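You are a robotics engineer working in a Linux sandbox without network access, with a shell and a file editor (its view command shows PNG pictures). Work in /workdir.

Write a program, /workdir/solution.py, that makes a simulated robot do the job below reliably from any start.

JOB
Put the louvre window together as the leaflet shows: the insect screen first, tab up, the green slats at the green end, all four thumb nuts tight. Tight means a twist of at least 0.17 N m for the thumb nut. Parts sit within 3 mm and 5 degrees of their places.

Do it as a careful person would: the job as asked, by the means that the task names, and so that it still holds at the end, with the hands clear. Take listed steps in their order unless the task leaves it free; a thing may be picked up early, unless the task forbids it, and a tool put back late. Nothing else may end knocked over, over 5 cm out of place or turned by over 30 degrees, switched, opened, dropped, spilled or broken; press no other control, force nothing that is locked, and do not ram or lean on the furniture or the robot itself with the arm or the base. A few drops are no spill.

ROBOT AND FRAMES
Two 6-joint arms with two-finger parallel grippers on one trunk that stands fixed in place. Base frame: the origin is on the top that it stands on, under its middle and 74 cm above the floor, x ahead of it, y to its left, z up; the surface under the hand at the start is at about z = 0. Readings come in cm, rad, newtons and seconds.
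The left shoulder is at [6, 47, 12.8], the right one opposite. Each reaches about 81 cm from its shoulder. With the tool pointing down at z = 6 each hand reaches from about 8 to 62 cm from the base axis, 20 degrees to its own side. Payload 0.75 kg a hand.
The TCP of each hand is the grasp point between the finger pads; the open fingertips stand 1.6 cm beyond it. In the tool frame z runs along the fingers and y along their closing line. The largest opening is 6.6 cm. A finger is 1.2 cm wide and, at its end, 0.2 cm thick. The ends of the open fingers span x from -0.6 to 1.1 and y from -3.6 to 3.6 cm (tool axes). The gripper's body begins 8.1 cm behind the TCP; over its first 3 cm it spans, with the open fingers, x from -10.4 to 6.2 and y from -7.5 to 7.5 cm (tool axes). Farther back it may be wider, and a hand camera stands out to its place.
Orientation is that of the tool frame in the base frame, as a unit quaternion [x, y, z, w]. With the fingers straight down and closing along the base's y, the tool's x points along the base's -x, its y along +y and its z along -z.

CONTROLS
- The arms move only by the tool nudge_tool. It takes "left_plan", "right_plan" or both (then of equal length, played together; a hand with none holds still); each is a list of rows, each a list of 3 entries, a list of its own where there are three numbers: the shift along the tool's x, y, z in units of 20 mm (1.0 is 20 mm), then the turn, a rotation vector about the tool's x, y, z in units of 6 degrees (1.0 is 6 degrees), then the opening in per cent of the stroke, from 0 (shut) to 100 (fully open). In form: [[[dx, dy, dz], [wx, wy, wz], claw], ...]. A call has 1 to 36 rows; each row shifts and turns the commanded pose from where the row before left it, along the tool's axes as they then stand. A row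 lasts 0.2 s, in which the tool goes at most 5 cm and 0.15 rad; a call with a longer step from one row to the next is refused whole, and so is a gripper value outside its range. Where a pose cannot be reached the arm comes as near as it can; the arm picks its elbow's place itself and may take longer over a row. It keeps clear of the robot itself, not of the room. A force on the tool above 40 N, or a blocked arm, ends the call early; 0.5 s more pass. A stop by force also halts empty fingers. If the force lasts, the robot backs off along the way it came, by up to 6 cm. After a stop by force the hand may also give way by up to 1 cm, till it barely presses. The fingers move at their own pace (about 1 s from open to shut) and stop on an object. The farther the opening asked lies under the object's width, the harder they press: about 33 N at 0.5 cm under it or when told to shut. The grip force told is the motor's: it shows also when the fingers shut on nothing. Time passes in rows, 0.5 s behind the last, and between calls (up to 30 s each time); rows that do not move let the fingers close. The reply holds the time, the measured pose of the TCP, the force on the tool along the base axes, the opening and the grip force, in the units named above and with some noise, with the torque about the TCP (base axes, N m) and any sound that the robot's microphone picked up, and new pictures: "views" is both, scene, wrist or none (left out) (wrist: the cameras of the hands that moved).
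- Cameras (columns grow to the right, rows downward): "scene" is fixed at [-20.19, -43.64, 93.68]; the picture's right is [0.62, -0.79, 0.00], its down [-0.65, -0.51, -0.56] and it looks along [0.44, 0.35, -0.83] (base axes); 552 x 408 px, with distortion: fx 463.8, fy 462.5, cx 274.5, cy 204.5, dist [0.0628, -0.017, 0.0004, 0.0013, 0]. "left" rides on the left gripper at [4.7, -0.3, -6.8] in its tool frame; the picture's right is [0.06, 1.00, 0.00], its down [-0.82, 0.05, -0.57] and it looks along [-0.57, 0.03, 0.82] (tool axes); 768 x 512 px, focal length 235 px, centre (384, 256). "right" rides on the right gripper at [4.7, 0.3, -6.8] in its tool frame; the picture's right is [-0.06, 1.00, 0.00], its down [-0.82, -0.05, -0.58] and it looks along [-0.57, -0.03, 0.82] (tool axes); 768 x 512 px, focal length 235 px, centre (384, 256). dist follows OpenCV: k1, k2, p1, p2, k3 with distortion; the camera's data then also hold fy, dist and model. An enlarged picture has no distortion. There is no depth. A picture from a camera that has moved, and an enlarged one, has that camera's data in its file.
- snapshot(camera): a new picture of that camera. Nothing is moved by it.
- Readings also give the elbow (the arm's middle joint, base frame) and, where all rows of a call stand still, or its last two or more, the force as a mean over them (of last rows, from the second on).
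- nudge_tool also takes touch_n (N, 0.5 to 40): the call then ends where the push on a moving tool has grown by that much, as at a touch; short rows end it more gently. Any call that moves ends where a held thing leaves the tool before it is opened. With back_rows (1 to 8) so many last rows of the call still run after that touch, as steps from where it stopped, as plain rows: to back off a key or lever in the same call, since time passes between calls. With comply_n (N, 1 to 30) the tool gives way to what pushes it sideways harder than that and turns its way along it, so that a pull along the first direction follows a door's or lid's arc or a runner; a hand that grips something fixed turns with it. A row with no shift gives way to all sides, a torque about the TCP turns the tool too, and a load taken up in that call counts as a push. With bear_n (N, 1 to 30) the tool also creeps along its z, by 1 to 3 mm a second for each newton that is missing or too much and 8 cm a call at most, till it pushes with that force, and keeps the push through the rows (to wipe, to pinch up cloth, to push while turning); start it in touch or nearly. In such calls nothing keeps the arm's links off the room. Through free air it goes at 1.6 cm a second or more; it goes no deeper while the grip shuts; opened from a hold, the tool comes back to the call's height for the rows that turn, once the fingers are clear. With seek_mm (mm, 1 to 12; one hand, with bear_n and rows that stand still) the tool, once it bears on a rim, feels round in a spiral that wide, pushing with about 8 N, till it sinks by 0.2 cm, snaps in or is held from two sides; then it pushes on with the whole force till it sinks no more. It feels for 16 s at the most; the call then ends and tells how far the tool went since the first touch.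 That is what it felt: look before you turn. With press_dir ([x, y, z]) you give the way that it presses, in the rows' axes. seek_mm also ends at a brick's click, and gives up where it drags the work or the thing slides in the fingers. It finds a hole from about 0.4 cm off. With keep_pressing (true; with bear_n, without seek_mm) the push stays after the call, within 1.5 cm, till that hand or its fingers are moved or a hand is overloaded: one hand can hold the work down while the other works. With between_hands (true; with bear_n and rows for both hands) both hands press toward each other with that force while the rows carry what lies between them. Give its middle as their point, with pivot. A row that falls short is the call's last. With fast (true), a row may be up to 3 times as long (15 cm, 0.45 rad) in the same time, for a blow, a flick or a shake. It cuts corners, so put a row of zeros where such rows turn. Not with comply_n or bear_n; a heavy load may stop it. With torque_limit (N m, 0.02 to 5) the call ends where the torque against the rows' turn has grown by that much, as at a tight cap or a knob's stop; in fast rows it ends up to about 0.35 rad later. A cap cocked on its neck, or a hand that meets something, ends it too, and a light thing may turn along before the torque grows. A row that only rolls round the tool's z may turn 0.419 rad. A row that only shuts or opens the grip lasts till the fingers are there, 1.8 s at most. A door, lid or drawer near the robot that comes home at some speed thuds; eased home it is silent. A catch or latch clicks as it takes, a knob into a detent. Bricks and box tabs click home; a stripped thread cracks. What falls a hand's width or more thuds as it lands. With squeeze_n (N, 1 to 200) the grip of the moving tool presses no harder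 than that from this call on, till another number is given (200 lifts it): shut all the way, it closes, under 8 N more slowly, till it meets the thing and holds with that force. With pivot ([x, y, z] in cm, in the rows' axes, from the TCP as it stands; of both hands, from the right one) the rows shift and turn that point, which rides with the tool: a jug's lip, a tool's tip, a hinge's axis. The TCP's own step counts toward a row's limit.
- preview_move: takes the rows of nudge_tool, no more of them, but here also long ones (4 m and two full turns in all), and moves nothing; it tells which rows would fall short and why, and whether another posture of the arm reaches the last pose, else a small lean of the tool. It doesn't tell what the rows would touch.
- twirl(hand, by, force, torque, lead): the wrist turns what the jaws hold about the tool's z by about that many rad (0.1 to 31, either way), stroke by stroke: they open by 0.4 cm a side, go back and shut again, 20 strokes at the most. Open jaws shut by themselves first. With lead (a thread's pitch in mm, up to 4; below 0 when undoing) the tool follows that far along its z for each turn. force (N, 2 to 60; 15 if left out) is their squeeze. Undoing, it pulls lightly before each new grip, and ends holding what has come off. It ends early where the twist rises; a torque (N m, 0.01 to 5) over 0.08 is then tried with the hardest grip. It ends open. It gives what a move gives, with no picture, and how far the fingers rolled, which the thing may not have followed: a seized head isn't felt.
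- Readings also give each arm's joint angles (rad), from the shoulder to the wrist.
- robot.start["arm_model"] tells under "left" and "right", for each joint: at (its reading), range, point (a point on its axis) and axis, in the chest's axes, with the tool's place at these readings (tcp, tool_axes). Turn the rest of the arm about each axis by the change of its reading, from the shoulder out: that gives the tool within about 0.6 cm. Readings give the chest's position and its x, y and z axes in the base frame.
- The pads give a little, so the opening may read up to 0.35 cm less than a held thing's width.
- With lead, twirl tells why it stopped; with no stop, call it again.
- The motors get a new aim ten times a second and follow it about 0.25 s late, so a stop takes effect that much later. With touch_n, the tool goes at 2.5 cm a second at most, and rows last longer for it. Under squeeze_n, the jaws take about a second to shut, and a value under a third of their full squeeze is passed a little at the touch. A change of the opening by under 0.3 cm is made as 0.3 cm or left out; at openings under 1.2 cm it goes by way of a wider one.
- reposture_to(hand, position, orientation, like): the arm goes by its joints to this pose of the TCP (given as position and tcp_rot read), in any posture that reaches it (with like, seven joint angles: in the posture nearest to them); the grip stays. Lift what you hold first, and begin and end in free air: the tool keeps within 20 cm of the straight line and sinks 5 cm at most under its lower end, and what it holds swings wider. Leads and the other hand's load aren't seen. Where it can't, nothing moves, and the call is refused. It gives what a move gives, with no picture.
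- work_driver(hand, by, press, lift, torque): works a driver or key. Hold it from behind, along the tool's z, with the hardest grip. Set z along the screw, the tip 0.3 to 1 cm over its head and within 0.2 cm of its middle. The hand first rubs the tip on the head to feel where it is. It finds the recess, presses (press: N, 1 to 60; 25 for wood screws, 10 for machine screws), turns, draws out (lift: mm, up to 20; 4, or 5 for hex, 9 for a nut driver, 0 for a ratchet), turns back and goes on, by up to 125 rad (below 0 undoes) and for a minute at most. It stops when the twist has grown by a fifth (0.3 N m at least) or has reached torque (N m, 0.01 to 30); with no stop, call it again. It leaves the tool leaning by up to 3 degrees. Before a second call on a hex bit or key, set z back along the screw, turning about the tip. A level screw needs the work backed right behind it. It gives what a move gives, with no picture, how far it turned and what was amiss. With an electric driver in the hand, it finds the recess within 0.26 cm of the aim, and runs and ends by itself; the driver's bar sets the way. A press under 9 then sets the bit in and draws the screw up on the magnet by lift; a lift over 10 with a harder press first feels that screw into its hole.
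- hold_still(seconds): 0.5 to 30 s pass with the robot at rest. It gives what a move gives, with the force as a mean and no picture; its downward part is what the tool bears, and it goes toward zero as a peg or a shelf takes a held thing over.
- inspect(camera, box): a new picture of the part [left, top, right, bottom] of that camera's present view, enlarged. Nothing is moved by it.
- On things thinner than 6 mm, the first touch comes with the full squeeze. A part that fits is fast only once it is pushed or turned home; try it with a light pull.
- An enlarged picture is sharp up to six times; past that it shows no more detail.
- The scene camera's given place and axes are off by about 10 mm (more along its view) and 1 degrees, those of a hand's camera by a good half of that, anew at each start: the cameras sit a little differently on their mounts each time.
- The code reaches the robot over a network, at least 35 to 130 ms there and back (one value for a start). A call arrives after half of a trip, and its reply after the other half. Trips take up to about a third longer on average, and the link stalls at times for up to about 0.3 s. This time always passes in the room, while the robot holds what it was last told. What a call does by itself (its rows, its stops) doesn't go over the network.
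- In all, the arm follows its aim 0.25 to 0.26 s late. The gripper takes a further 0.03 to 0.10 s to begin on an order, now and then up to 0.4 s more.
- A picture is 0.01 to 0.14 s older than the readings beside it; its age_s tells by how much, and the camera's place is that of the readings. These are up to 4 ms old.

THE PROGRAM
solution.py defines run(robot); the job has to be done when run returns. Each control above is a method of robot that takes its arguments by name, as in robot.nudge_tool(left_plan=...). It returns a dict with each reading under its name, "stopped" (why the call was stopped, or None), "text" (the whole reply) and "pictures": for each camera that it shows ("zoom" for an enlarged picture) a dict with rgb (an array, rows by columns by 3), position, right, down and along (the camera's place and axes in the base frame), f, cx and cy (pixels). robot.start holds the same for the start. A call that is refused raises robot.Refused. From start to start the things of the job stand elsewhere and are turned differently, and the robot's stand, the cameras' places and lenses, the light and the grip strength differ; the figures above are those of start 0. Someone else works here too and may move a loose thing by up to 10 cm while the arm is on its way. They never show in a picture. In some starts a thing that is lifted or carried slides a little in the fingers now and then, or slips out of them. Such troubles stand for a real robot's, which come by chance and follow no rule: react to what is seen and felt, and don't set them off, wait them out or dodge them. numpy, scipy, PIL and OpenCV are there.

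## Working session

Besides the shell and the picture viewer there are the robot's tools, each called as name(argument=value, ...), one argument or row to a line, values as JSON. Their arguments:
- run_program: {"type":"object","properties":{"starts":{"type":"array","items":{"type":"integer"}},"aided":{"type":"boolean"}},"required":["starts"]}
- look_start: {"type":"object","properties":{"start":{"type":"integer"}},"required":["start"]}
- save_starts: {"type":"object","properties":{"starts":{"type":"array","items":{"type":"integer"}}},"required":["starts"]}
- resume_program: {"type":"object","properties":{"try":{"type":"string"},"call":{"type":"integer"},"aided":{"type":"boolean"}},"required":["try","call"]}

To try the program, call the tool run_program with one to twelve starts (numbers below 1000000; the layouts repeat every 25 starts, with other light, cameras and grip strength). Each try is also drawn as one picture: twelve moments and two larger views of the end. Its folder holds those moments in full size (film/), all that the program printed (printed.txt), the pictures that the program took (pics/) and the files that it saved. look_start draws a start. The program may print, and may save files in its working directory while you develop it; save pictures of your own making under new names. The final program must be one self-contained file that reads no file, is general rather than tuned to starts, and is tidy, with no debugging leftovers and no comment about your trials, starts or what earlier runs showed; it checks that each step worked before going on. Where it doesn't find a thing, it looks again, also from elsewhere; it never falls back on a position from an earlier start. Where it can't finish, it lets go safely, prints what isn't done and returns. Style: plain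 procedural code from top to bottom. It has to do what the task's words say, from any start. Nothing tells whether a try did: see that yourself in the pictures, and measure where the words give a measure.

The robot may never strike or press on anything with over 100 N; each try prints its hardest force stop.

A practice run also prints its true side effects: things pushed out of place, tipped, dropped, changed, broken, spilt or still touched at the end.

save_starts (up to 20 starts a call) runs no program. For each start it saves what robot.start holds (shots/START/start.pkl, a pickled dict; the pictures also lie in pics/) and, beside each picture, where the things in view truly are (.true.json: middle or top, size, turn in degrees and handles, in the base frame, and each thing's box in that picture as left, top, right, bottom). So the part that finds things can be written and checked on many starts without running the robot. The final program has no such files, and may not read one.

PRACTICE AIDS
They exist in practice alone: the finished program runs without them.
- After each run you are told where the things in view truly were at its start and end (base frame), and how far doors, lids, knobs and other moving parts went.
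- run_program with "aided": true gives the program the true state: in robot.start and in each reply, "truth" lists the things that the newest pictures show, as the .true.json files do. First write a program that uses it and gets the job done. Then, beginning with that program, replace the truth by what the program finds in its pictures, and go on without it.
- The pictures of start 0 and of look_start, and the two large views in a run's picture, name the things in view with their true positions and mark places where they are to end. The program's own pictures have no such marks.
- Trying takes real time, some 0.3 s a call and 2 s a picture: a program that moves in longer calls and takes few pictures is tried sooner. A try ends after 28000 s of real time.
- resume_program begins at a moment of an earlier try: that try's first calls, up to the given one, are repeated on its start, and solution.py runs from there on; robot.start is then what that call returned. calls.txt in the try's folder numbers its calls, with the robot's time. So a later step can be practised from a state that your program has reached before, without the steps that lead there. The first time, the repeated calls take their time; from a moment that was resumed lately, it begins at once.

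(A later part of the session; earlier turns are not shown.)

```bash
cd /workdir; cat src/d_arms.py src/e_seeing.py
```

```text
# ---------------------------------------------------------------- arms

JOINTS = [0, 1, 3, 4, 5, 6]
DOWN = np.diag([-1.0, 1.0, -1.0])
TIPS, WRIST, STROKE = 1.6, 20.0, 6.6            # fingertips beyond the TCP, wrist behind it, largest opening
STRAIGHTEST_ELBOW = 0.45


def new_arm(robot, name):
    model, start = robot.start["arm_model"][name], robot.start
    arm = {key: np.array(model[key], float)[JOINTS] for key in ("at", "point", "axis", "range")}
    arm["axis"] = unit(arm["axis"])
    arm["range"][2, 0] = STRAIGHTEST_ELBOW
    arm.update(robot=robot, name=name, side=1 if name == "left" else -1, held=None, opening=100.0,
               chest=pose(start["chest position"]), errors=np.zeros(9), learnt=np.zeros((2, 6)),
               home=pose(model["tcp"], Rotation.from_matrix(np.array(model["tool_axes"]).T).as_matrix()))
    take_reading(arm, start)
    arm["aim"], arm["command"] = arm["q"], forward(arm, arm["q"])[0]
    arm["shoulder"] = apply(arm["chest"], arm["point"][1])
    return arm


def forward(arm, q):
    """The tool pose that these joint angles read as, and its Jacobian."""
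    T, axes, points = arm["chest"], [], []
    for axis, point, angle in zip(arm["axis"], arm["point"], q - arm["at"]):
        axes.append(T[:3, :3] @ axis)
        points.append(apply(T, point))
        R = turn(axis * angle)
        T = T @ pose(point - R @ point, R)
    T = T @ arm["home"]
    return T, np.hstack([np.cross(axes, T[:3, 3] - points), axes]).T


def twist(A, B):
    """The shift and turn, in base axes, that lead from pose A to pose B."""
    return np.concatenate([B[:3, 3] - A[:3, 3], rotvec(B[:3, :3] @ A[:3, :3].T)])


def solve(arm, T, q):
    for _ in range(40):
        now, J = forward(arm, q)
        miss = twist(now, T)
        if np.abs(miss).max() < 2e-4:
            return q
        step = np.linalg.lstsq(J, miss, rcond=None)[0]
        q = q + step / max(1, np.abs(step).max() / 0.3)
    return None


def true_pose(arm, q, errors=None):
    """Where the tool really is; the errors are six joint offsets and a shift of the arm's foot."""
    errors = arm["errors"] if errors is None else errors
    return shifted(forward(arm, q + errors[:6])[0], errors[6:9])


def joints_for(arm, T, near=None):
    """The joint readings at which the tool is really at T, or None if that is out of reach."""
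    offsets = arm["errors"][:6]
    q = solve(arm, shifted(T, -arm["errors"][6:]), (arm["q"] if near is None else near) + offsets)
    if q is not None and (q - offsets > arm["range"][:, 0]).all() and (q - offsets < arm["range"][:, 1] - 0.03).all():
        return q - offsets
    return None


def take_reading(arm, reply):
    name = arm["name"]
    angles = np.array(reply[name + "_joint angles"])[JOINTS]
    q = solve(arm, pose(reply[name + "_position"], Rotation.from_quat(reply[name + "_tcp_rot"]).as_matrix()), angles)
    arm["q"] = angles if q is None or np.abs(q - angles).max() > 0.01 else q
    arm["tool"], arm["width"] = true_pose(arm, arm["q"]), reply[name + "_width"]
    if arm["held"]:
        arm["held"]["T"] = arm["tool"] @ arm["grip"]


def lag(arm, q, way):
    """How far each joint comes to rest from its aim, going up (way 1) or down (way -1)."""
    radius = np.linalg.norm(forward(arm, q)[1][:3, 0])
    rising = np.array([-5, 0, -3, -4, -5, -6]) / 1000 + arm["learnt"][0]
    falling = np.array([5, 0.92 * radius, 14, 4, 6, 6]) / 1000 + arm["learnt"][1]
    return np.where(way > 0, rising, falling)


def rows_to(arm, T):
    start, (distance, angle) = arm["command"], gap(arm["command"], T)
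    count, rows = max(1, int(np.ceil(max(distance / 4.5, angle / 0.14)))), []
    for k in range(1, count + 1):
        there = between(start, T, k / count)
        step, arm["command"] = inv(arm["command"]) @ there, there
        rows.append([(step[:3, 3] / 2).tolist(), (rotvec(step[:3, :3]) / DEG / 6).tolist(), arm["opening"]])
    return rows


def still_rows(arm, count):
    return [[[0, 0, 0], [0, 0, 0], arm["opening"]]] * count


def note_reply(arm, reply):
    """Takes the readings over, and raises where a part was lost or the arm did not get through its move."""
    take_reading(arm, reply)
    take_reading(arm["other"], reply)
    short = "out of reach" in reply["text"]
    if reply["stopped"] or short:
        arm["aim"] = idle_aim(arm)
        arm["command"] = forward(arm, arm["aim"])[0]
        dev_log("STOP", arm["name"], reply["stopped"] or "short") #DEV
    dev_reply(arm, reply) #DEV
    for hand in (arm, arm["other"]):
        if hand["held"] and hand["width"] < max(0.4 * hand["held width"], hand["held width"] - 1.2):
            part, hand["held"] = hand["held"], None
            dev_log("NOTE lost", part["kind"], hand["tool"][:3, 3], "from", part["taken from"][:3, 3]) #DEV
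            raise RuntimeError(f"the {part['kind']} slipped out of the fingers")
    if short or (reply["stopped"] and "torque grew" not in reply["stopped"]):
        raise RuntimeError(f"the {arm['name']} hand was stopped on its way")
    return reply


def send(arm, rows, **options):
    for first in range(0, len(rows), 36):
        plan = {arm["name"] + "_plan": rows[first:first + 36]}
        reply = note_reply(arm, arm["robot"].nudge_tool(**plan, **options))
        if reply["stopped"]:
            break
    return reply


def follow(arm, path, free=True, rest=0, **options):
    """Takes the tool through these true poses, one a row, with each joint led by its friction lag."""
    q = stuck = arm["q"]
    aim = np.clip(arm["aim"], q - lag(arm, q, -1), q - lag(arm, q, 1))
    way, run, aims = np.zeros(6), np.zeros(6), []
    for goal in path:
        q = joints_for(arm, goal, q)
        if q is None:
            raise RuntimeError(f"the {arm['name']} hand cannot reach {goal[:3, 3].round(1)}")
        onward = np.sign(q - stuck) == way
        moving = onward | (np.abs(q - stuck) > 0.0012)
        run = np.where(moving & ~onward, 0, run) + moving * np.abs(q - stuck)
        way = np.where(moving, np.sign(q - stuck), way)
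        aim, stuck = np.where(moving, q - lag(arm, q, way), aim), np.where(moving, q, stuck)
        aims.append(aim)
    arm["aim"] = aim
    rows = [row for aim in aims for row in rows_to(arm, forward(arm, aim)[0])]
    send(arm, rows + still_rows(arm, rest), **options)
    if free:
        miss = np.where(run > 0.006, np.clip(arm["q"] - stuck, -0.015, 0.015), 0)
        arm["learnt"] = np.clip(arm["learnt"] + miss * np.where([way > 0, way < 0], 0.5, 0.25), -0.025, 0.025)


def straight(A, B, step=2.0):
    """Poses along a straight line, eased at both ends."""
    distance, angle = gap(A, B)
    count = int(np.ceil(max(distance / step, angle / min(0.09, step / 15)))) + 1
    shares = np.arange(1, count + 1) / count
    return [between(A, B, share - 0.1 * np.sin(2 * np.pi * share)) for share in shares]


def move(arm, *goals, step=2.0, free=True):
    starts = [arm["tool"], *goals]
    follow(arm, [T for A, B in zip(starts, goals) for T in straight(A, B, step)], free)


def idle_aim(arm):
    """The aim that pulls no joint either way."""
    return arm["q"] - (lag(arm, arm["q"], 1) + lag(arm, arm["q"], -1)) / 2


def relax(arm):
    arm["aim"] = idle_aim(arm)
    return send(arm, rows_to(arm, forward(arm, arm["aim"])[0]))


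def resync(arm):
    """Gives the arm an absolute aim where it is, as the relative rows drift; for free air only."""
    aim = idle_aim(arm)
    T = forward(arm, aim)[0]
    try:
        reply = arm["robot"].reposture_to(hand=arm["name"], position=T[:3, 3].tolist(), like=np.insert(aim, 2, 0).tolist(),
                                          orientation=Rotation.from_matrix(T[:3, :3]).as_quat().tolist())
    except arm["robot"].Refused:
        dev_log("NOTE resync refused", arm["name"], arm["tool"][:3, 3], arm["q"]) #DEV
        DEV["calls"] += 1 #DEV
        return
    arm["aim"], arm["command"], arm["learnt"] = aim, T, arm["learnt"] - 0.5 * arm["learnt"].mean(0)
    note_reply(arm, reply)


def upright(x, y, z, yaw, lean=0.0):
    """A tool pose whose camera looks along `yaw`, with the fingers leaning that way from straight down."""
    return pose((x, y, z), turn(EZ * yaw) @ turn(-EY * lean) @ DOWN)


def bearing(arm, point):
    return np.arctan2(*(point - arm["shoulder"])[1::-1])


def in_reach(arm, T):
    """This pose, leant and shifted to or from the shoulder as far as the arm needs to get there."""
    out = (T[:3, 3] - arm["shoulder"]) * (1, 1, 0)
    T, way, out = shifted(T, unit(out) * max(11 - np.linalg.norm(out), 0)), np.sign(np.linalg.norm(out) - 30), unit(out)
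    for k in range(30):
        R = turn(np.cross(out, EZ) * way * min(k, 12) * 2.5 * DEG) @ T[:3, :3]
        leant = pose(T[:3, 3] - out * way * max(k - 12, 0), R)
        wrist = leant[:3, 3] - WRIST * R[:, 2] - arm["shoulder"]
        if np.linalg.norm(wrist) < 59.0 and (way > 0 or wrist @ out > 16.5):
            break
    return leant


def travel(arm, goal, height=15.0):
    """Goes up to a safe height, over and down to the goal; the wrist turns the way its range allows."""
    start = arm["tool"]
    top = max(height, goal[2, 3])
    raised = shifted(start, EZ * max(top - start[2, 3], 0) * (start[2, 3] < height))
    over = shifted(goal, EZ * (top - goal[2, 3]))
    path = [in_reach(arm, T) for T in straight(start, raised)] if start[2, 3] < height - 0.5 else []
    first, last = joints_for(arm, in_reach(arm, raised)), posture(arm, in_reach(arm, over))
    if first is None or last is None:
        raise RuntimeError(f"the {arm['name']} hand has no way to {goal[:3, 3].round(1)}")
    count = max(len(straight(raised, over)), int(np.abs(last - first).max() / 0.09))
    for share in np.arange(1, count + 1) / count:
        share -= 0.1 * np.sin(2 * np.pi * share)
        R = true_pose(arm, first + (last - first) * share)[:3, :3]
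        path.append(in_reach(arm, pose(clear_of_foot(arm, between(raised, over, share)[:3, 3], goal, start), R)))
    if top - goal[2, 3] > 0.1:
        path += [in_reach(arm, T) for T in straight(over, goal)[:-1]] + [goal]
    follow(arm, path)
    resync(arm)


def clear_of_foot(arm, point, *ends):
    """Pushes a point of a path out to where the hand passes well clear of the arm's own foot."""
    least = min([22.0] + [np.linalg.norm((T[:3, 3] - arm["shoulder"])[:2]) for T in ends])
    out = (point - arm["shoulder"]) * (1, 1, 0)
    return point + unit(out) * max(least - np.linalg.norm(out), 0)


def posture(arm, T):
    """Joint angles for a pose with the elbow up, or None if that is out of reach."""
    swing, sense = bearing(arm, T[:3, 3] - WRIST * T[:3, 2]), arm["axis"][0, 2]
    yaw = np.arctan2(-T[1, 0] - T[0, 1], T[1, 1] - T[0, 0])
    return joints_for(arm, T, np.array([sense * swing, 0.1, 1.5, 0, 1.4, sense * wrap(swing - yaw)]))


def roll(arm, to, step=0.4, **options):
    """Turns the last joint alone to this angle."""
    angle = to - arm["aim"][5]
    count = max(1, int(np.ceil(abs(angle) / step)))
    arm["aim"] = arm["aim"] + angle * np.eye(6)[5]
    about = angle * np.sign(arm["axis"][5] @ arm["home"][:3, 2])
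    arm["command"] = arm["command"] @ flat(0, 0, about)
    return send(arm, [[[0, 0, 0], [0, 0, about / count / DEG / 6], arm["opening"]]] * count, **options)


def set_grip(arm, width, **options):
    """Opens or shuts the fingers to this width."""
    arm["opening"] = float(np.clip(width / STROKE * 100, 0, 100))
    return send(arm, still_rows(arm, 2), **options)


# ---------------------------------------------------------------- looking with the hand cameras

def picture_view(picture):
    R = Rotation.from_matrix(np.array([picture["right"], picture["down"], picture["along"]]).T).as_matrix()
    image = cv2.GaussianBlur(np.asarray(picture["rgb"], np.float32), (0, 0), 0.6)
    return {"T": pose(picture["position"], R), "f": picture["f"], "image": image,
            "centre": np.array([picture["cx"], picture["cy"]]) - 0.5, "mask": np.zeros(image.shape[:2], bool)}


def look(*arms):
    """One view from each of these hands, with the pixels that the robot hides masked."""
    reply = arms[0]["robot"].nudge_tool(**{arm["name"] + "_plan": still_rows(arm, 1) for arm in arms}, views="wrist")
    note_reply(arms[0], reply)
    views = []
    for arm in arms:
        view, other = picture_view(reply["pictures"][arm["name"]]), arm["other"]
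        view.update(T=arm["tool"] @ arm["mount"], tool=arm["tool"], q=arm["q"], width=arm["width"])
        body = apply(other["tool"], [(x, y, z) for x, y in oblong(7.5, 5.5, -1.5) for z in (-8.1, -20)])
        view["mask"] = (cover(view, finger_pieces(arm["tool"], arm["width"]), 5)
                        | cover(view, finger_pieces(other["tool"], other["width"]) + [body], 3))
        views.append(view)
    return views


def find_mount(arm, views):
    """Places the camera on its hand by the outline of the fingers in these pictures."""
    fingers, best = {"T": np.eye(4), "shape": finger_shape(views[0]["width"])}, (0.0, arm["mount"])
    for depth in (0, -1, 1):
        T = arm["mount"] @ pose(EZ * depth)
        trial = [dict(view, T=T, mask=np.zeros_like(view["mask"])) for view in views]
        fit(trial, [fingers], [freedom(trial, T, 0.6, 0)], reach=50)
        share = fit(trial, [fingers], [freedom(trial, trial[0]["T"], 0.2, 0.5 * DEG)], reach=8)[0][0]
        best = max(best, (share, trial[0]["T"]), key=lambda item: item[0])
    dev_log("mount", arm["name"], best[0], best[1][:3, 3]) #DEV
    arm["mount"] = best[1]


def viewpoint(target, yaw, dip, distance):
    """The tool pose from which the camera sees the target just below the fingertips."""
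    T = upright(0, 0, 0, yaw, np.pi / 2 - dip - 20 * DEG)
    sight = turn(EZ * yaw) @ (np.cos(dip), 0, -np.sin(dip))
    return shifted(T, target - distance * sight - apply(T, (4.7, 0, -6.8)))


def level_freedom(things, shift, spin):
    return freedom(things, things[0]["T"], (shift, shift, 0), (0, 0, spin))


def merit(result):
    """One figure for a fit: matched edge samples, less the share that any pose would match."""
    return (result[0] - 0.45) * result[1] ** 0.75


def best_fit(view, thing, guesses, others=(), play=(0.15, 0.3 * DEG), reach=12):
    """Tries the thing at each guess; gives the best result, with the poses of the thing and of the camera."""
    best = ((0.0, 0), thing["T"], view["T"])
    for guess in guesses:
        eye, trial = dict(view), dict(thing, T=guess)
        spin = 0 if thing["kind"] == "nut" else 3 * DEG
        freedoms = [level_freedom([trial], 0.6, spin), freedom([eye], view["tool"], *play)]
        result = fit([eye], [trial], freedoms, others, reach)[0]
        if result[1] and (not best[0][1] or merit(result) > merit(best[0])):
            best = (result, trial["T"], eye["T"])
    return best


def frame_in_view(view, frame, known, play):
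    """The fit of the frame in one view, tried end for end and a groove's pitch to either side."""
    reach = 24 if play[0] > 0.3 else 12
    best = best_fit(view, frame, [frame["T"]] if known else [], (), play, reach)
    if best[0][0] < 0.62:
        guesses = search(view, frame, 22, np.arange(-90, 90, 4) * DEG, 4)
        best = best_fit(view, frame, guesses + [T @ flat(0, 0, np.pi) for T in guesses], (), play, reach)
    turns = [best[1] @ flat(k * GROOVE_PITCH, 0, end) for k in (0, 1, -1) for end in (0, np.pi)]
    return best_fit(dict(view, T=best[2]), frame, turns, (), play, 6)


def fit_errors(arms, sightings, frame):
    """Solves for the arms' joint offsets, the tilt of their cameras and the frame's place, from sightings of
    the frame: (arm, joint angles, camera pose relative to the frame)."""
    def mount(arm, tilt):
        return pose(EZ * TIPS, turn(tilt)) @ pose(-EZ * TIPS) @ arm["mount"]

    def misses(x):
        out = [x[:24] / np.tile([2 * DEG] * 6 + [0.1] * 3 + [0.4 * DEG] * 3, 2)]
        for arm, q, camera in sightings:
            own = x[:12] if arm is arms[0] else x[12:24]
            seen = flat(*x[24:]) @ camera @ inv(mount(arm, own[9:]))
            out.append(twist(true_pose(arm, q, own[:9]), seen) / ([0.1] * 3 + [0.25 * DEG] * 3))
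        return np.concatenate(out)

    x = np.concatenate([np.zeros(24), frame["T"][:2, 3], [yaw_of(frame["T"])]])
    x = least_squares(misses, x, loss="soft_l1", f_scale=2, x_scale="jac").x
    frame["T"] = flat(*x[24:])
    for arm, own in zip(arms, (x[:12], x[12:24])):
        arm["errors"], arm["tilted mount"] = own[:9], mount(arm, own[9:])
        arm["tool"] = true_pose(arm, arm["q"])
    return np.abs(misses(x)[24:]).reshape(-1, 6).max(1)


def park(arm):
    rest = upright(24, 36 * arm["side"], 22, 0)
    if gap(arm["tool"], rest)[0] > 2:
        travel(arm, rest, 20)


def calibrate(arms, frame):
    """Finds the frame, and from views of it in several postures learns how each arm errs."""
    sightings = []
    for arm in arms[::-1]:
        park(arm["other"])
        inward, seen, views = -arm["side"], 0, []
        for yaw, dip, distance in ((0, 70, 31), (90, 60, 30), (45, 45, 38), (90, 40, 42), (0, 55, 27), (125, 60, 30),
                                   (60, 70, 34), (20, 50, 36)):
            if seen == 6:
                break
            goal = viewpoint(frame["T"][:3, 3] + EZ * 5, inward * yaw * DEG, dip * DEG, distance)
            travel(arm, in_reach(arm, goal), 18)
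            view = look(arm)[0]
            views.append(view)
            play = (0.2, 0.8 * DEG) if seen > 1 else (0.6, 2.5 * DEG)
            result, place, camera = frame_in_view(view, frame, bool(sightings), play)
            dev_log("frame seen", arm["name"], result, place[:2, 3], yaw_of(place) / DEG) #DEV
            dev_draw([dict(view, T=camera)], [dict(frame, T=place)]) #DEV
            if result[0] < 0.55 or result[1] < 200:
                continue
            if not sightings:
                frame["T"] = place
            sightings.append((arm, view["q"], inv(place) @ camera))
            seen += 1
            fit_errors(arms, sightings, frame)
        if seen < 3:
            raise RuntimeError("the frame was not found")
        find_mount(arm, views[:4])
    worst = fit_errors(arms, sightings, frame)
    dev_log("calibrated", worst, [(arm["errors"][:6] / DEG, arm["errors"][6:]) for arm in arms], frame["T"][:2, 3], yaw_of(frame["T"]) / DEG) #DEV
    for arm in arms:
        arm["mount"] = arm["tilted mount"]


def wake(robot):
    """The two arms, with their cameras placed by the fingers in the first pictures."""
    arms = [new_arm(robot, name) for name in ("left", "right")]
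    for arm, other in zip(arms, arms[::-1]):
        view = dict(picture_view(robot.start["pictures"][arm["name"]]), width=arm["width"])
        arm["other"], arm["mount"] = other, inv(arm["tool"]) @ view["T"]
        find_mount(arm, [view])
    for arm in arms:
        resync(arm)
    return arms
```

```bash
cd /workdir; cat src/f_handling.py src/h_run.py
```

```text
# ---------------------------------------------------------------- finding and handling parts

LEAST_SHARE = {"frame": 0.48, "screen": 0.55, "rack": 0.55, "slat": 0.55, "strip": 0.7, "nut": 0.55}
REPEATS = {"frame": GROOVE_PITCH * EX, "rack": SLOT_PITCH * EY, "strip": 2 * EX}      # shifts that look much alike


def build_in(frame, part):
    """Makes a part one with the frame: its edges take the place of those that it covers."""
    frame["parts"].append(part)
    if part["kind"] in ("slat", "strip"):
        rows, (low, high) = frame["shape"]["edges"], part["shape"]["boxes"][0]
        local = apply(inv(part["place"]), rows[:, :3])
        clear = ((local < low - 0.12) | (local > high + 0.12)).any(1)
        own = placed(part["shape"], part["place"])["edges"][::2]
        frame["shape"] = dict(frame["shape"], edges=np.vstack([rows[clear], own]))


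def sightings(view, thing, others, radius):
    """All level things of this kind round its last place, nearest first: (pose, pose as this hand meets it, match)."""
    kind, reach = thing["kind"], int(np.clip(1.3 * view["f"] / gap(view["T"], thing["T"])[0], 10, 28))
    yaws = [0.0] if kind == "nut" else yaw_of(thing["T"]) + np.arange(-90, 90, 4) * DEG
    guesses = search(view, thing, radius, yaws, 5) if radius else []
    fits = [best_fit(view, thing, [guess], others, reach=reach) for guess in [thing["T"], *guesses]]
    if radius and kind in REPEATS:
        best = max(fits, key=lambda item: merit(item[0]))[1]
        fits += [best_fit(view, thing, [best @ pose(k * REPEATS[kind])], others) for k in (-2, -1, 1, 2)]
    least = max(20, 0.55 * len(visible_edges(view, thing, [thing, *others])[0]))
    size, found = np.abs(thing["shape"]["edges"][:, :2]).max(0), []
    if radius < 20 or thing["kind"] != "nut": dev_log("spot", thing["kind"], least, [(result[0], result[1], T[:2, 3], yaw_of(T) / DEG) for result, T, _ in sorted(fits, key=lambda item: -merit(item[0]))[:3]]) #DEV
    for (share, count), T, camera in sorted(fits, key=lambda item: -merit(item[0])):
        apart = all((np.abs(inv(other) @ T)[:2, 3] > 1.8 * size).any() for other, _, _ in found)
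        free = kind == "frame" or not radius or not inside(T[:3, 3] + EZ * 0.7, others)
        if share > LEAST_SHARE[kind] - (0 if radius else 0.12) and count > least and apart and free:
            found.append((T, view["T"] @ inv(camera) @ T, share))
    if radius < 20 or thing["kind"] != "nut" or (found and thing["T"][2, 3] < 1): dev_draw([view], [dict(thing, T=seen) for _, seen, _ in found], others) #DEV
    return sorted(found, key=lambda item: gap(item[0], thing["T"])[0])


def spot(view, thing, others, radius):
    """Places a thing by this view: at the nearest of its good matches within the radius."""
    found = sightings(view, thing, others, radius)
    good = [item for item in found if item[2] > max(share for _, _, share in found) - 0.2]
    if good:
        thing["T"], thing["seen"], _ = good[0]
    return bool(good)


def watch(arm, target, yaw, dip, distance):
    """Takes an empty hand to where its camera has the target in full view."""
    arm["opening"] = 100.0
    travel(arm, in_reach(arm, viewpoint(target, yaw, dip, distance)), 18)


def find(arm, thing, yaw, others=()):
    """Looks for a thing from above where it is expected, and then from other places round about."""
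    centre = thing["T"][:3, 3]
    for shift, swing in (((0, 0, 0), 0), ((0, 0, 0), 40), ((-6, 8, 0), 0), ((-6, -8, 0), 25), ((7, 0, 0), 0)):
        watch(arm, centre + shift, yaw + arm["side"] * swing * DEG, 68 * DEG, 30)
        view = look(arm)[0]
        if spot(view, thing, others, 22):
            return view
    raise RuntimeError(f"the {thing['kind']} was not found")


def locate(arm, thing, others, places, heights, guesses=()):
    """Finds how a thing lies, level or not, that may have fallen near one of these places."""
    for place in places:
        centre, views, best = np.append(place[:2], 2.0), [], ((0.0, 0), None)
        for swing in (-35, 35):
            watch(arm, centre, bearing(arm, centre) + swing * DEG, 62 * DEG, 30)
            views += look(arm)
        level = [T for view in views for z in heights
                 for T in search(view, dict(thing, T=flat(*centre[:2], 0, z)), 18, np.arange(-90, 90, 4) * DEG, 3)]
        for guess in [*guesses, *level]:
            eyes, trial = [dict(view) for view in views], dict(thing, T=guess)
            for reach, play in ((16, 1.0), (6, 0.5)):
                freedoms = [freedom([trial], trial["T"], 0.7 * play, np.array([10, 4, 3]) * DEG * play)]
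                freedoms += [freedom([eye], eye["tool"], 0.1 * play, 0.2 * DEG * play) for eye in eyes]
                result = fit(eyes, [trial], freedoms, others, reach)[0]
            dev_log("  locate", result, trial["T"][:3, 3], rotvec(trial["T"][:3, :3]) / DEG, "from", guess[:3, 3]) #DEV
            middle = apply(trial["T"], np.linspace((-7, -1, 0.2), (7, 1, 0.2)))
            wood = thing["kind"] == "slat" and all(tint(eye, middle) @ (1, 0, -1) > 0.28 for eye in eyes)
            if result[0] > 0.55: dev_log("  tint", [tint(eye, middle) @ (1, 0, -1) for eye in eyes]) #DEV
            if result[1] > 50 and merit(result) > merit(best[0]) and not wood:
                best = (result, trial["T"])
        dev_draw(views, [dict(thing, T=best[1])] if best[1] is not None else [], others, "loc") #DEV
        if best[0][0] > LEAST_SHARE[thing["kind"]]:
            T, top = best[1], apply(best[1], EZ * thing["shape"]["boxes"][0, 1, 2])
            thing["T"] = flat(*top[:2], yaw_of(T)) if T[2, 3] < 0.3 and T[2, 2] > 0.9 else T
            dev_log("NOTE located", thing["kind"], best[0], best[1][:3, 3], rotvec(best[1][:3, :3]) / DEG) #DEV
            return
    raise RuntimeError(f"the {thing['kind']} was not found")


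def stray(A, B, points):
    """How far these points lie apart in the two poses, at most, along each axis of the second."""
    return np.abs(apply(inv(B) @ A, points) - points).max(0)


def settle(arm, goal, onward, points, tolerance, tries):
    """Brings the tool to rest with these points of it near their goal. As the joints stick, each try backs every
    joint off a little and lets it come in the way that it will go on."""
    q, behind = joints_for(arm, goal), joints_for(arm, shifted(goal, -onward))
    if q is None or behind is None:
        raise RuntimeError(f"the {arm['name']} hand cannot reach {goal[:3, 3].round(1)}")
    behind = behind + 0.008 * np.sign(behind - q)
    approach = [true_pose(arm, q + (behind - q) * share) for share in (1, 0.65, 0.35, 0.15, 0.05, 0)]
    for k in range(tries):
        follow(arm, straight(arm["tool"], approach[0]) + approach, rest=2)
        dev_log("  settle", stray(arm["tool"], goal, points), (arm["q"] - q) * 1000) #DEV
        if (stray(arm["tool"], goal, points) < np.array(tolerance) * (1 + 0.1 * k)).all():
            break
    relax(arm)


def shut_on(arm, thickness, squeeze=200):
    """Shuts the fingers; tells whether they hold something of this thickness."""
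    set_grip(arm, 0, squeeze_n=squeeze)
    dev_log("  width", arm["width"]) #DEV
    return max(thickness - 0.35, 0.4 * thickness) < arm["width"] < thickness + 0.15


def take(arm, thing, grasp, opening, thickness, others=(), radius=4, by_edges=False):
    """Grips a thing at a pose given in its own axes, checking on the way that it still lies there; a thin one is
    taken gently by its edges, with the fingertips on what it lies on. Gives its pose in the tool's axes."""
    tips = np.array([(0, side * opening / 2, TIPS) for side in (1, -1)])
    for _ in range(4):
        before, arm["opening"] = thing["T"], opening / STROKE * 100
        travel(arm, thing["T"] @ grasp @ pose(-EZ * 5))
        if not spot(look(arm)[0], thing, others, radius) or gap(before, thing["T"])[0] > 3:
            raise RuntimeError(f"the {thing['kind']} is no longer where it was")
        if gap(before, thing["T"])[0] > 1.5:
            continue
        settle(arm, thing["seen"] @ grasp, (thing["seen"] @ grasp)[:3, 2], tips, (0.1, 0.15, 0.12), 4)
        before = thing["T"]
        there = spot(look(arm)[0], thing, others, 0) and gap(before, thing["T"])[0] < 0.4
        if there and gap(arm["tool"], thing["seen"] @ grasp)[0] < 0.7:
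            dev_log("gripped", thing["kind"], (inv(thing["seen"] @ grasp) @ arm["tool"])[:3, 3]) #DEV
            for width in (opening, thickness + 0.2) if by_edges else ():
                set_grip(arm, width)
                send(arm, still_rows(arm, 8), bear_n=4)
                dev_log("  pressed", (inv(thing["seen"] @ grasp) @ arm["tool"])[:3, 3], DEV["reply"][arm["name"] + "_ft_force"]) #DEV
            if shut_on(arm, thickness, 15 if by_edges else 200):
                grip = inv(arm["tool"]) @ thing["seen"]
                return shifted(grip, EY * (inv(grasp) - grip)[1, 3])
            set_grip(arm, opening)
        dev_log("NOTE take again", thing["kind"], there, gap(arm["tool"], thing["seen"] @ grasp)) #DEV
        back_off(arm, 5)
    raise RuntimeError(f"the {thing['kind']} could not be gripped")


def back_off(arm, distance):
    move(arm, in_reach(arm, arm["tool"] @ pose(-EZ * distance)), step=1, free=False)


def hold(arm, part, grip):
    arm.update({"held": part, "grip": grip, "held width": arm["width"]})


def lift(arm, part, grip):
    hold(arm, part, grip)
    part["taken from"] = arm["tool"] @ grip
    move(arm, shifted(arm["tool"], EZ * 2.5), step=0.6, free=False)


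def set_down(arm, T, opening):
    """Lowers the held part till it rests at this pose, and lets go."""
    goal = T @ inv(arm["grip"])
    settle(arm, shifted(goal, EZ * 0.4), -EZ, arm["grip"][None, :3, 3], (0.2, 0.2, 0.3), 3)
    move(arm, shifted(goal, -EZ * 0.15), step=0.3, free=False)
    let_go(arm, opening)


def put_back(arm):
    """Lowers the held part to where it was taken from, feeling to both sides for a slot on the way."""
    goal = arm["held"]["taken from"] @ inv(arm["grip"])
    settle(arm, shifted(goal, EZ * 1.6), -EZ, arm["grip"][None, :3, 3], (0.1, 0.07, 0.3), 4)
    feeling = [shifted(goal, EZ * z + goal[:3, 1] * aside) for z, aside in ((1.1, 0), (1, 0.4), (0.9, -0.4), (0.7, 0), (0, 0))]
    move(arm, *feeling, step=0.2, free=False)
    dev_log("put back", (arm["tool"] - goal)[:3, 3], DEV["reply"][arm["name"] + "_ft_force"]) #DEV
    let_go(arm, min(arm["width"] + 1.5, STROKE))
    back_off(arm, 6)


def hand_over(giver, taker, grasp, thickness):
    """The other hand takes the held part in the air, at a pose given in the part's own axes."""
    part, taker["opening"] = giver["held"], 55.0
    goal = part["T"] @ grasp
    travel(taker, goal @ pose(-EZ * 7))
    settle(taker, goal, goal[:3, 2], np.zeros((1, 3)), (0.2, 0.15, 0.2), 3)
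    if not shut_on(taker, thickness):
        raise RuntimeError(f"the {part['kind']} could not be handed over")
    grip = inv(taker["tool"]) @ part["T"]
    let_go(giver, min(giver["width"] + 2, STROKE))
    hold(taker, part, shifted(grip, EY * (inv(grasp) - grip)[1, 3]))
    back_off(giver, 7)


def relate(frame, part, arm, watcher):
    """Looks from both hands how the part lies in the frame, and how in the fingers if it is held."""
    views, about, best = look(arm, watcher), arm["tool"] if arm["held"] else part["T"], None
    for slip, swing in ((1, 0), (3, 0), (2, 10), (2, -10)):
        local, eyes = dict(frame, T=frame["seen"]), [dict(view) for view in views]
        trial = dict(part, T=about @ pose(R=turn(EY * swing * DEG)) @ inv(about) @ part["T"])
        for reach, play, loose in ((10 + 5 * slip, 1.0, slip), (5, 0.5, 0.5)):
            freedoms = [freedom([local], local["T"], np.array([0.3, 0.3, 0.15]) * play, np.array([0.4, 0.4, 1]) * DEG * play),
                        freedom([trial], about, np.array([0.3, 0.1, 0.3]) * loose, np.array([1, 3, 1]) * DEG * loose),
                        freedom(eyes[1:], eyes[1]["tool"], 0.3 * play, 0.6 * DEG * play)]
            results = fit(eyes, [local, trial], freedoms, (), reach)
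        rel = inv(local["T"]) @ trial["T"] #DEV
        if slip < 2: dev_draw(eyes, [local, trial]) #DEV
        dev_log("relate", part["kind"], results, "off place", (inv(part["place"]) @ rel)[:3, 3], rotvec((inv(part["place"]) @ rel)[:3, :3]) / DEG, "grip", (inv(arm["tool"]) @ trial["T"])[:3, 3], rotvec((inv(trial["T"]) @ part["T"])[:3, :3]) / DEG, "frame", local["T"][:3, 3], rotvec(local["T"][:3, :3]) / DEG) #DEV
        if results[0][0] > 0.42 and results[1][0] > (best[0] + 0.03 if best else 0.47):
            best = (results[1][0], local["T"], trial["T"])
        if best and best[0] > max(LEAST_SHARE[part["kind"]], 0.6) + 0.1:
            break
    if not best:
        raise RuntimeError(f"the {part['kind']} is not where it should be")
    _, frame["seen"], part["T"] = best
    if arm["held"]:
        slid = inv(arm["grip"]) @ inv(arm["tool"]) @ part["T"] #DEV
        if gap(arm["grip"], inv(arm["tool"]) @ part["T"])[0] > 0.6 or (part["kind"] != "nut" and gap(arm["grip"], inv(arm["tool"]) @ part["T"])[1] > 5 * DEG): dev_log("NOTE slid", part["kind"], slid[:3, 3], rotvec(slid[:3, :3]) / DEG) #DEV
        arm["grip"] = inv(arm["tool"]) @ part["T"]
    return inv(frame["seen"]) @ part["T"]


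def tool_for(arm, frame, place):
    """The tool pose that puts the held part at this place in the frame."""
    return frame["seen"] @ place @ inv(arm["grip"])


def bring(arm, frame, place):
    """Carries the held part to hang at a place over the frame."""
    frame["seen"] = frame["T"]
    low = min(apply(arm["held"]["T"], arm["held"]["shape"]["edges"][:, :3])[:, 2]) - arm["tool"][2, 3]
    travel(arm, in_reach(arm, tool_for(arm, frame, place)), STUD_TOP + 2.5 - low)


def enter(arm, frame, watcher, flush, across, corners, aside=(0.3, -0.35, -0.25), bias=(0, 0, 0), guided=False):
    """Works the held part into an opening that it barely fits, from the place where it is flush with the rim:
    one end dips in, is drawn against its wall, and then the other end follows."""
    def stage(near, far, shift):
        tilt = np.cross(EZ, across) * (far - near) / np.ptp(corners @ across)
        return tool_for(arm, frame, flush @ pose(shift - EZ * (near + far) / 2, turn(tilt)))

    onward, part = -(frame["seen"] @ flush)[:3, 2], arm["held"]
    for change in (0, 0, 0.1, -0.1, 0.15, -0.15):
        first, second, third = np.outer(aside, across) + bias + change * np.cross(EZ, across)
        if guided:
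            move(arm, stage(-0.6, -1.5, first), step=0.5, free=False)
        else:
            settle(arm, stage(-0.6, -1.8, first), onward, apply(arm["grip"], corners), (0.15, 0.15, 0.35), 4)
        move(arm, stage(0.8, -0.5, first), stage(0.8, -0.5, second), stage(1.0, 1.0, third), step=0.5, free=False)
        depths = -apply(inv(flush) @ relate(frame, part, arm, watcher), corners)[:, 2]
        dev_log("entered", part["kind"], depths, DEV["reply"][arm["name"] + "_ft_force"]) #DEV
        if depths.min() > 0.4:
            return
        move(arm, shifted(arm["tool"], -1.8 * onward), step=0.5, free=False)
        relate(frame, part, arm, watcher)
    raise RuntimeError(f"the {part['kind']} does not go into the frame")


def let_go(arm, opening):
    relax(arm)
    arm["held"] = None
    set_grip(arm, opening)


def in_place(frame, part, place, corners):
    """Counts the part as built in if this pose in the frame is its place."""
    dev_log("left", part["kind"], stray(place, part["place"], corners)) #DEV
    if (stray(place, part["place"], corners) < (0.8, 0.8, 0.35)).all():
        if part["kind"] == "strip":
            part["place"] = flat(*place[:2, 3], yaw_of(place), FRAME_H)
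        build_in(frame, part)
        return True
    return False


def leave(arm, frame, watcher, corners, opening):
    """Takes the held part the rest of the way to its place, lets go and checks that it lies there."""
    part = arm["held"]
    for push in (0, 0.2, 0.4):
        move(arm, tool_for(arm, frame, part["place"] @ pose(-EZ * push)), step=0.7, free=False)
        let_go(arm, opening)
        move(arm, shifted(arm["tool"], 6 * (frame["seen"] @ part["place"])[:3, 2]), step=1)
        if in_place(frame, part, relate(frame, part, arm, watcher), corners):
            return
        move(arm, part["T"] @ inv(arm["grip"]), step=1)
        if not shut_on(arm, arm["held width"] + 0.15):
            break
        hold(arm, part, inv(arm["tool"]) @ part["T"])
    raise RuntimeError(f"the {part['kind']} does not go home")


# ---------------------------------------------------------------- the job

def stand_clear(arms):
    """Draws both hands back from the work and parks them; what they hold they keep."""
    for arm in sorted(arms, key=lambda hand: hand["held"] is not None):
        if not arm["held"]:
            set_grip(arm, min(arm["width"] + 1.5, STROKE))
        if arm["tool"][2, 3] < 15 or arm["other"]["held"]:
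            back_off(arm, 7)
        park(arm)


def persist(step, left, right, frame, *things):
    """Does a step; where it goes wrong, looks where the frame is and begins it anew."""
    for tries in range(6):
        try:
            if tries:
                stand_clear((left, right))
                looker = left if right["held"] else right
                find(looker, frame, -looker["side"] * 55 * DEG)
                park(looker)
            return step(left, right, frame, *things, again=tries > 0)
        except RuntimeError as trouble:
            last = trouble
            dev_log("NOTE retry", trouble) #DEV
    raise last


def give_up(arms):
    """Puts what the hands hold back where it was taken, and parks them."""
    stand_clear(arms)
    for arm in arms:
        if arm["held"]:
            travel(arm, shifted(arm["held"]["taken from"] @ inv(arm["grip"]), EZ * 3))
            put_back(arm)
            park(arm)


def run(robot):
    left, right = arms = wake(robot)
    frame = {"kind": "frame", "shape": frame_shape(), "T": flat(31, -5, 0), "parts": []}
    undone = ["the insect screen", "the slats", "the cover strips", "the thumb nuts"]
    cell = {"arms": arms, "frame": frame} #DEV
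    try:
        calibrate(arms, frame)
        dev_save("cal", cell) #DEV
        rack = survey_rack(left, frame)
        cell["rack"] = rack #DEV
        park(left)

        screen = {"kind": "screen", "shape": screen_shape(), "T": flat(*frame["T"][:2, 3] - (0, 23), 0)}
        persist(fit_screen, left, right, frame, screen)
        park(left)
        undone.pop(0)
        dev_save("screen", cell) #DEV

        persist(turn_frame, left, right, frame, rack)
        park(right)
        for k in range(6):
            dev_save(f"slat{k}", cell) #DEV
            persist(fit_slat, left, right, frame, rack, k)
        park(left)
        undone.pop(0)

        for side in (1, -1):
            dev_save(f"strip{side}", cell) #DEV
            strip = {"kind": "strip", "shape": strip_shape(), "T": flat(36, frame["T"][1, 3] - 36, 0, STRIP_REST)}
            persist(fit_strip, left, right, frame, strip, side)
        park(right)
        undone.pop(0)

        rack["shape"] = rack_shape([])
        for stud in ((-STUD_X, STUD_Y), (STUD_X, -STUD_Y), (STUD_X, STUD_Y), (-STUD_X, -STUD_Y)):
            dev_save(f"nut{len(frame['parts']) - 9}", cell) #DEV
            persist(fit_nut, left, right, frame, rack, {}, stud)
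        undone.pop(0)
        park(left)
        print("The louvre window is together.")
    except (RuntimeError, robot.Refused) as trouble:
        print(f"Stopped, as {trouble}. Not done: {', '.join(undone) or 'parking the hands'}.")
        dev_log("FAILED", trouble) #DEV
        try:
            give_up(arms)
        except (RuntimeError, robot.Refused) as trouble:
            print(f"The hands could not be cleared, as {trouble}.")
    dev_summary() #DEV
```

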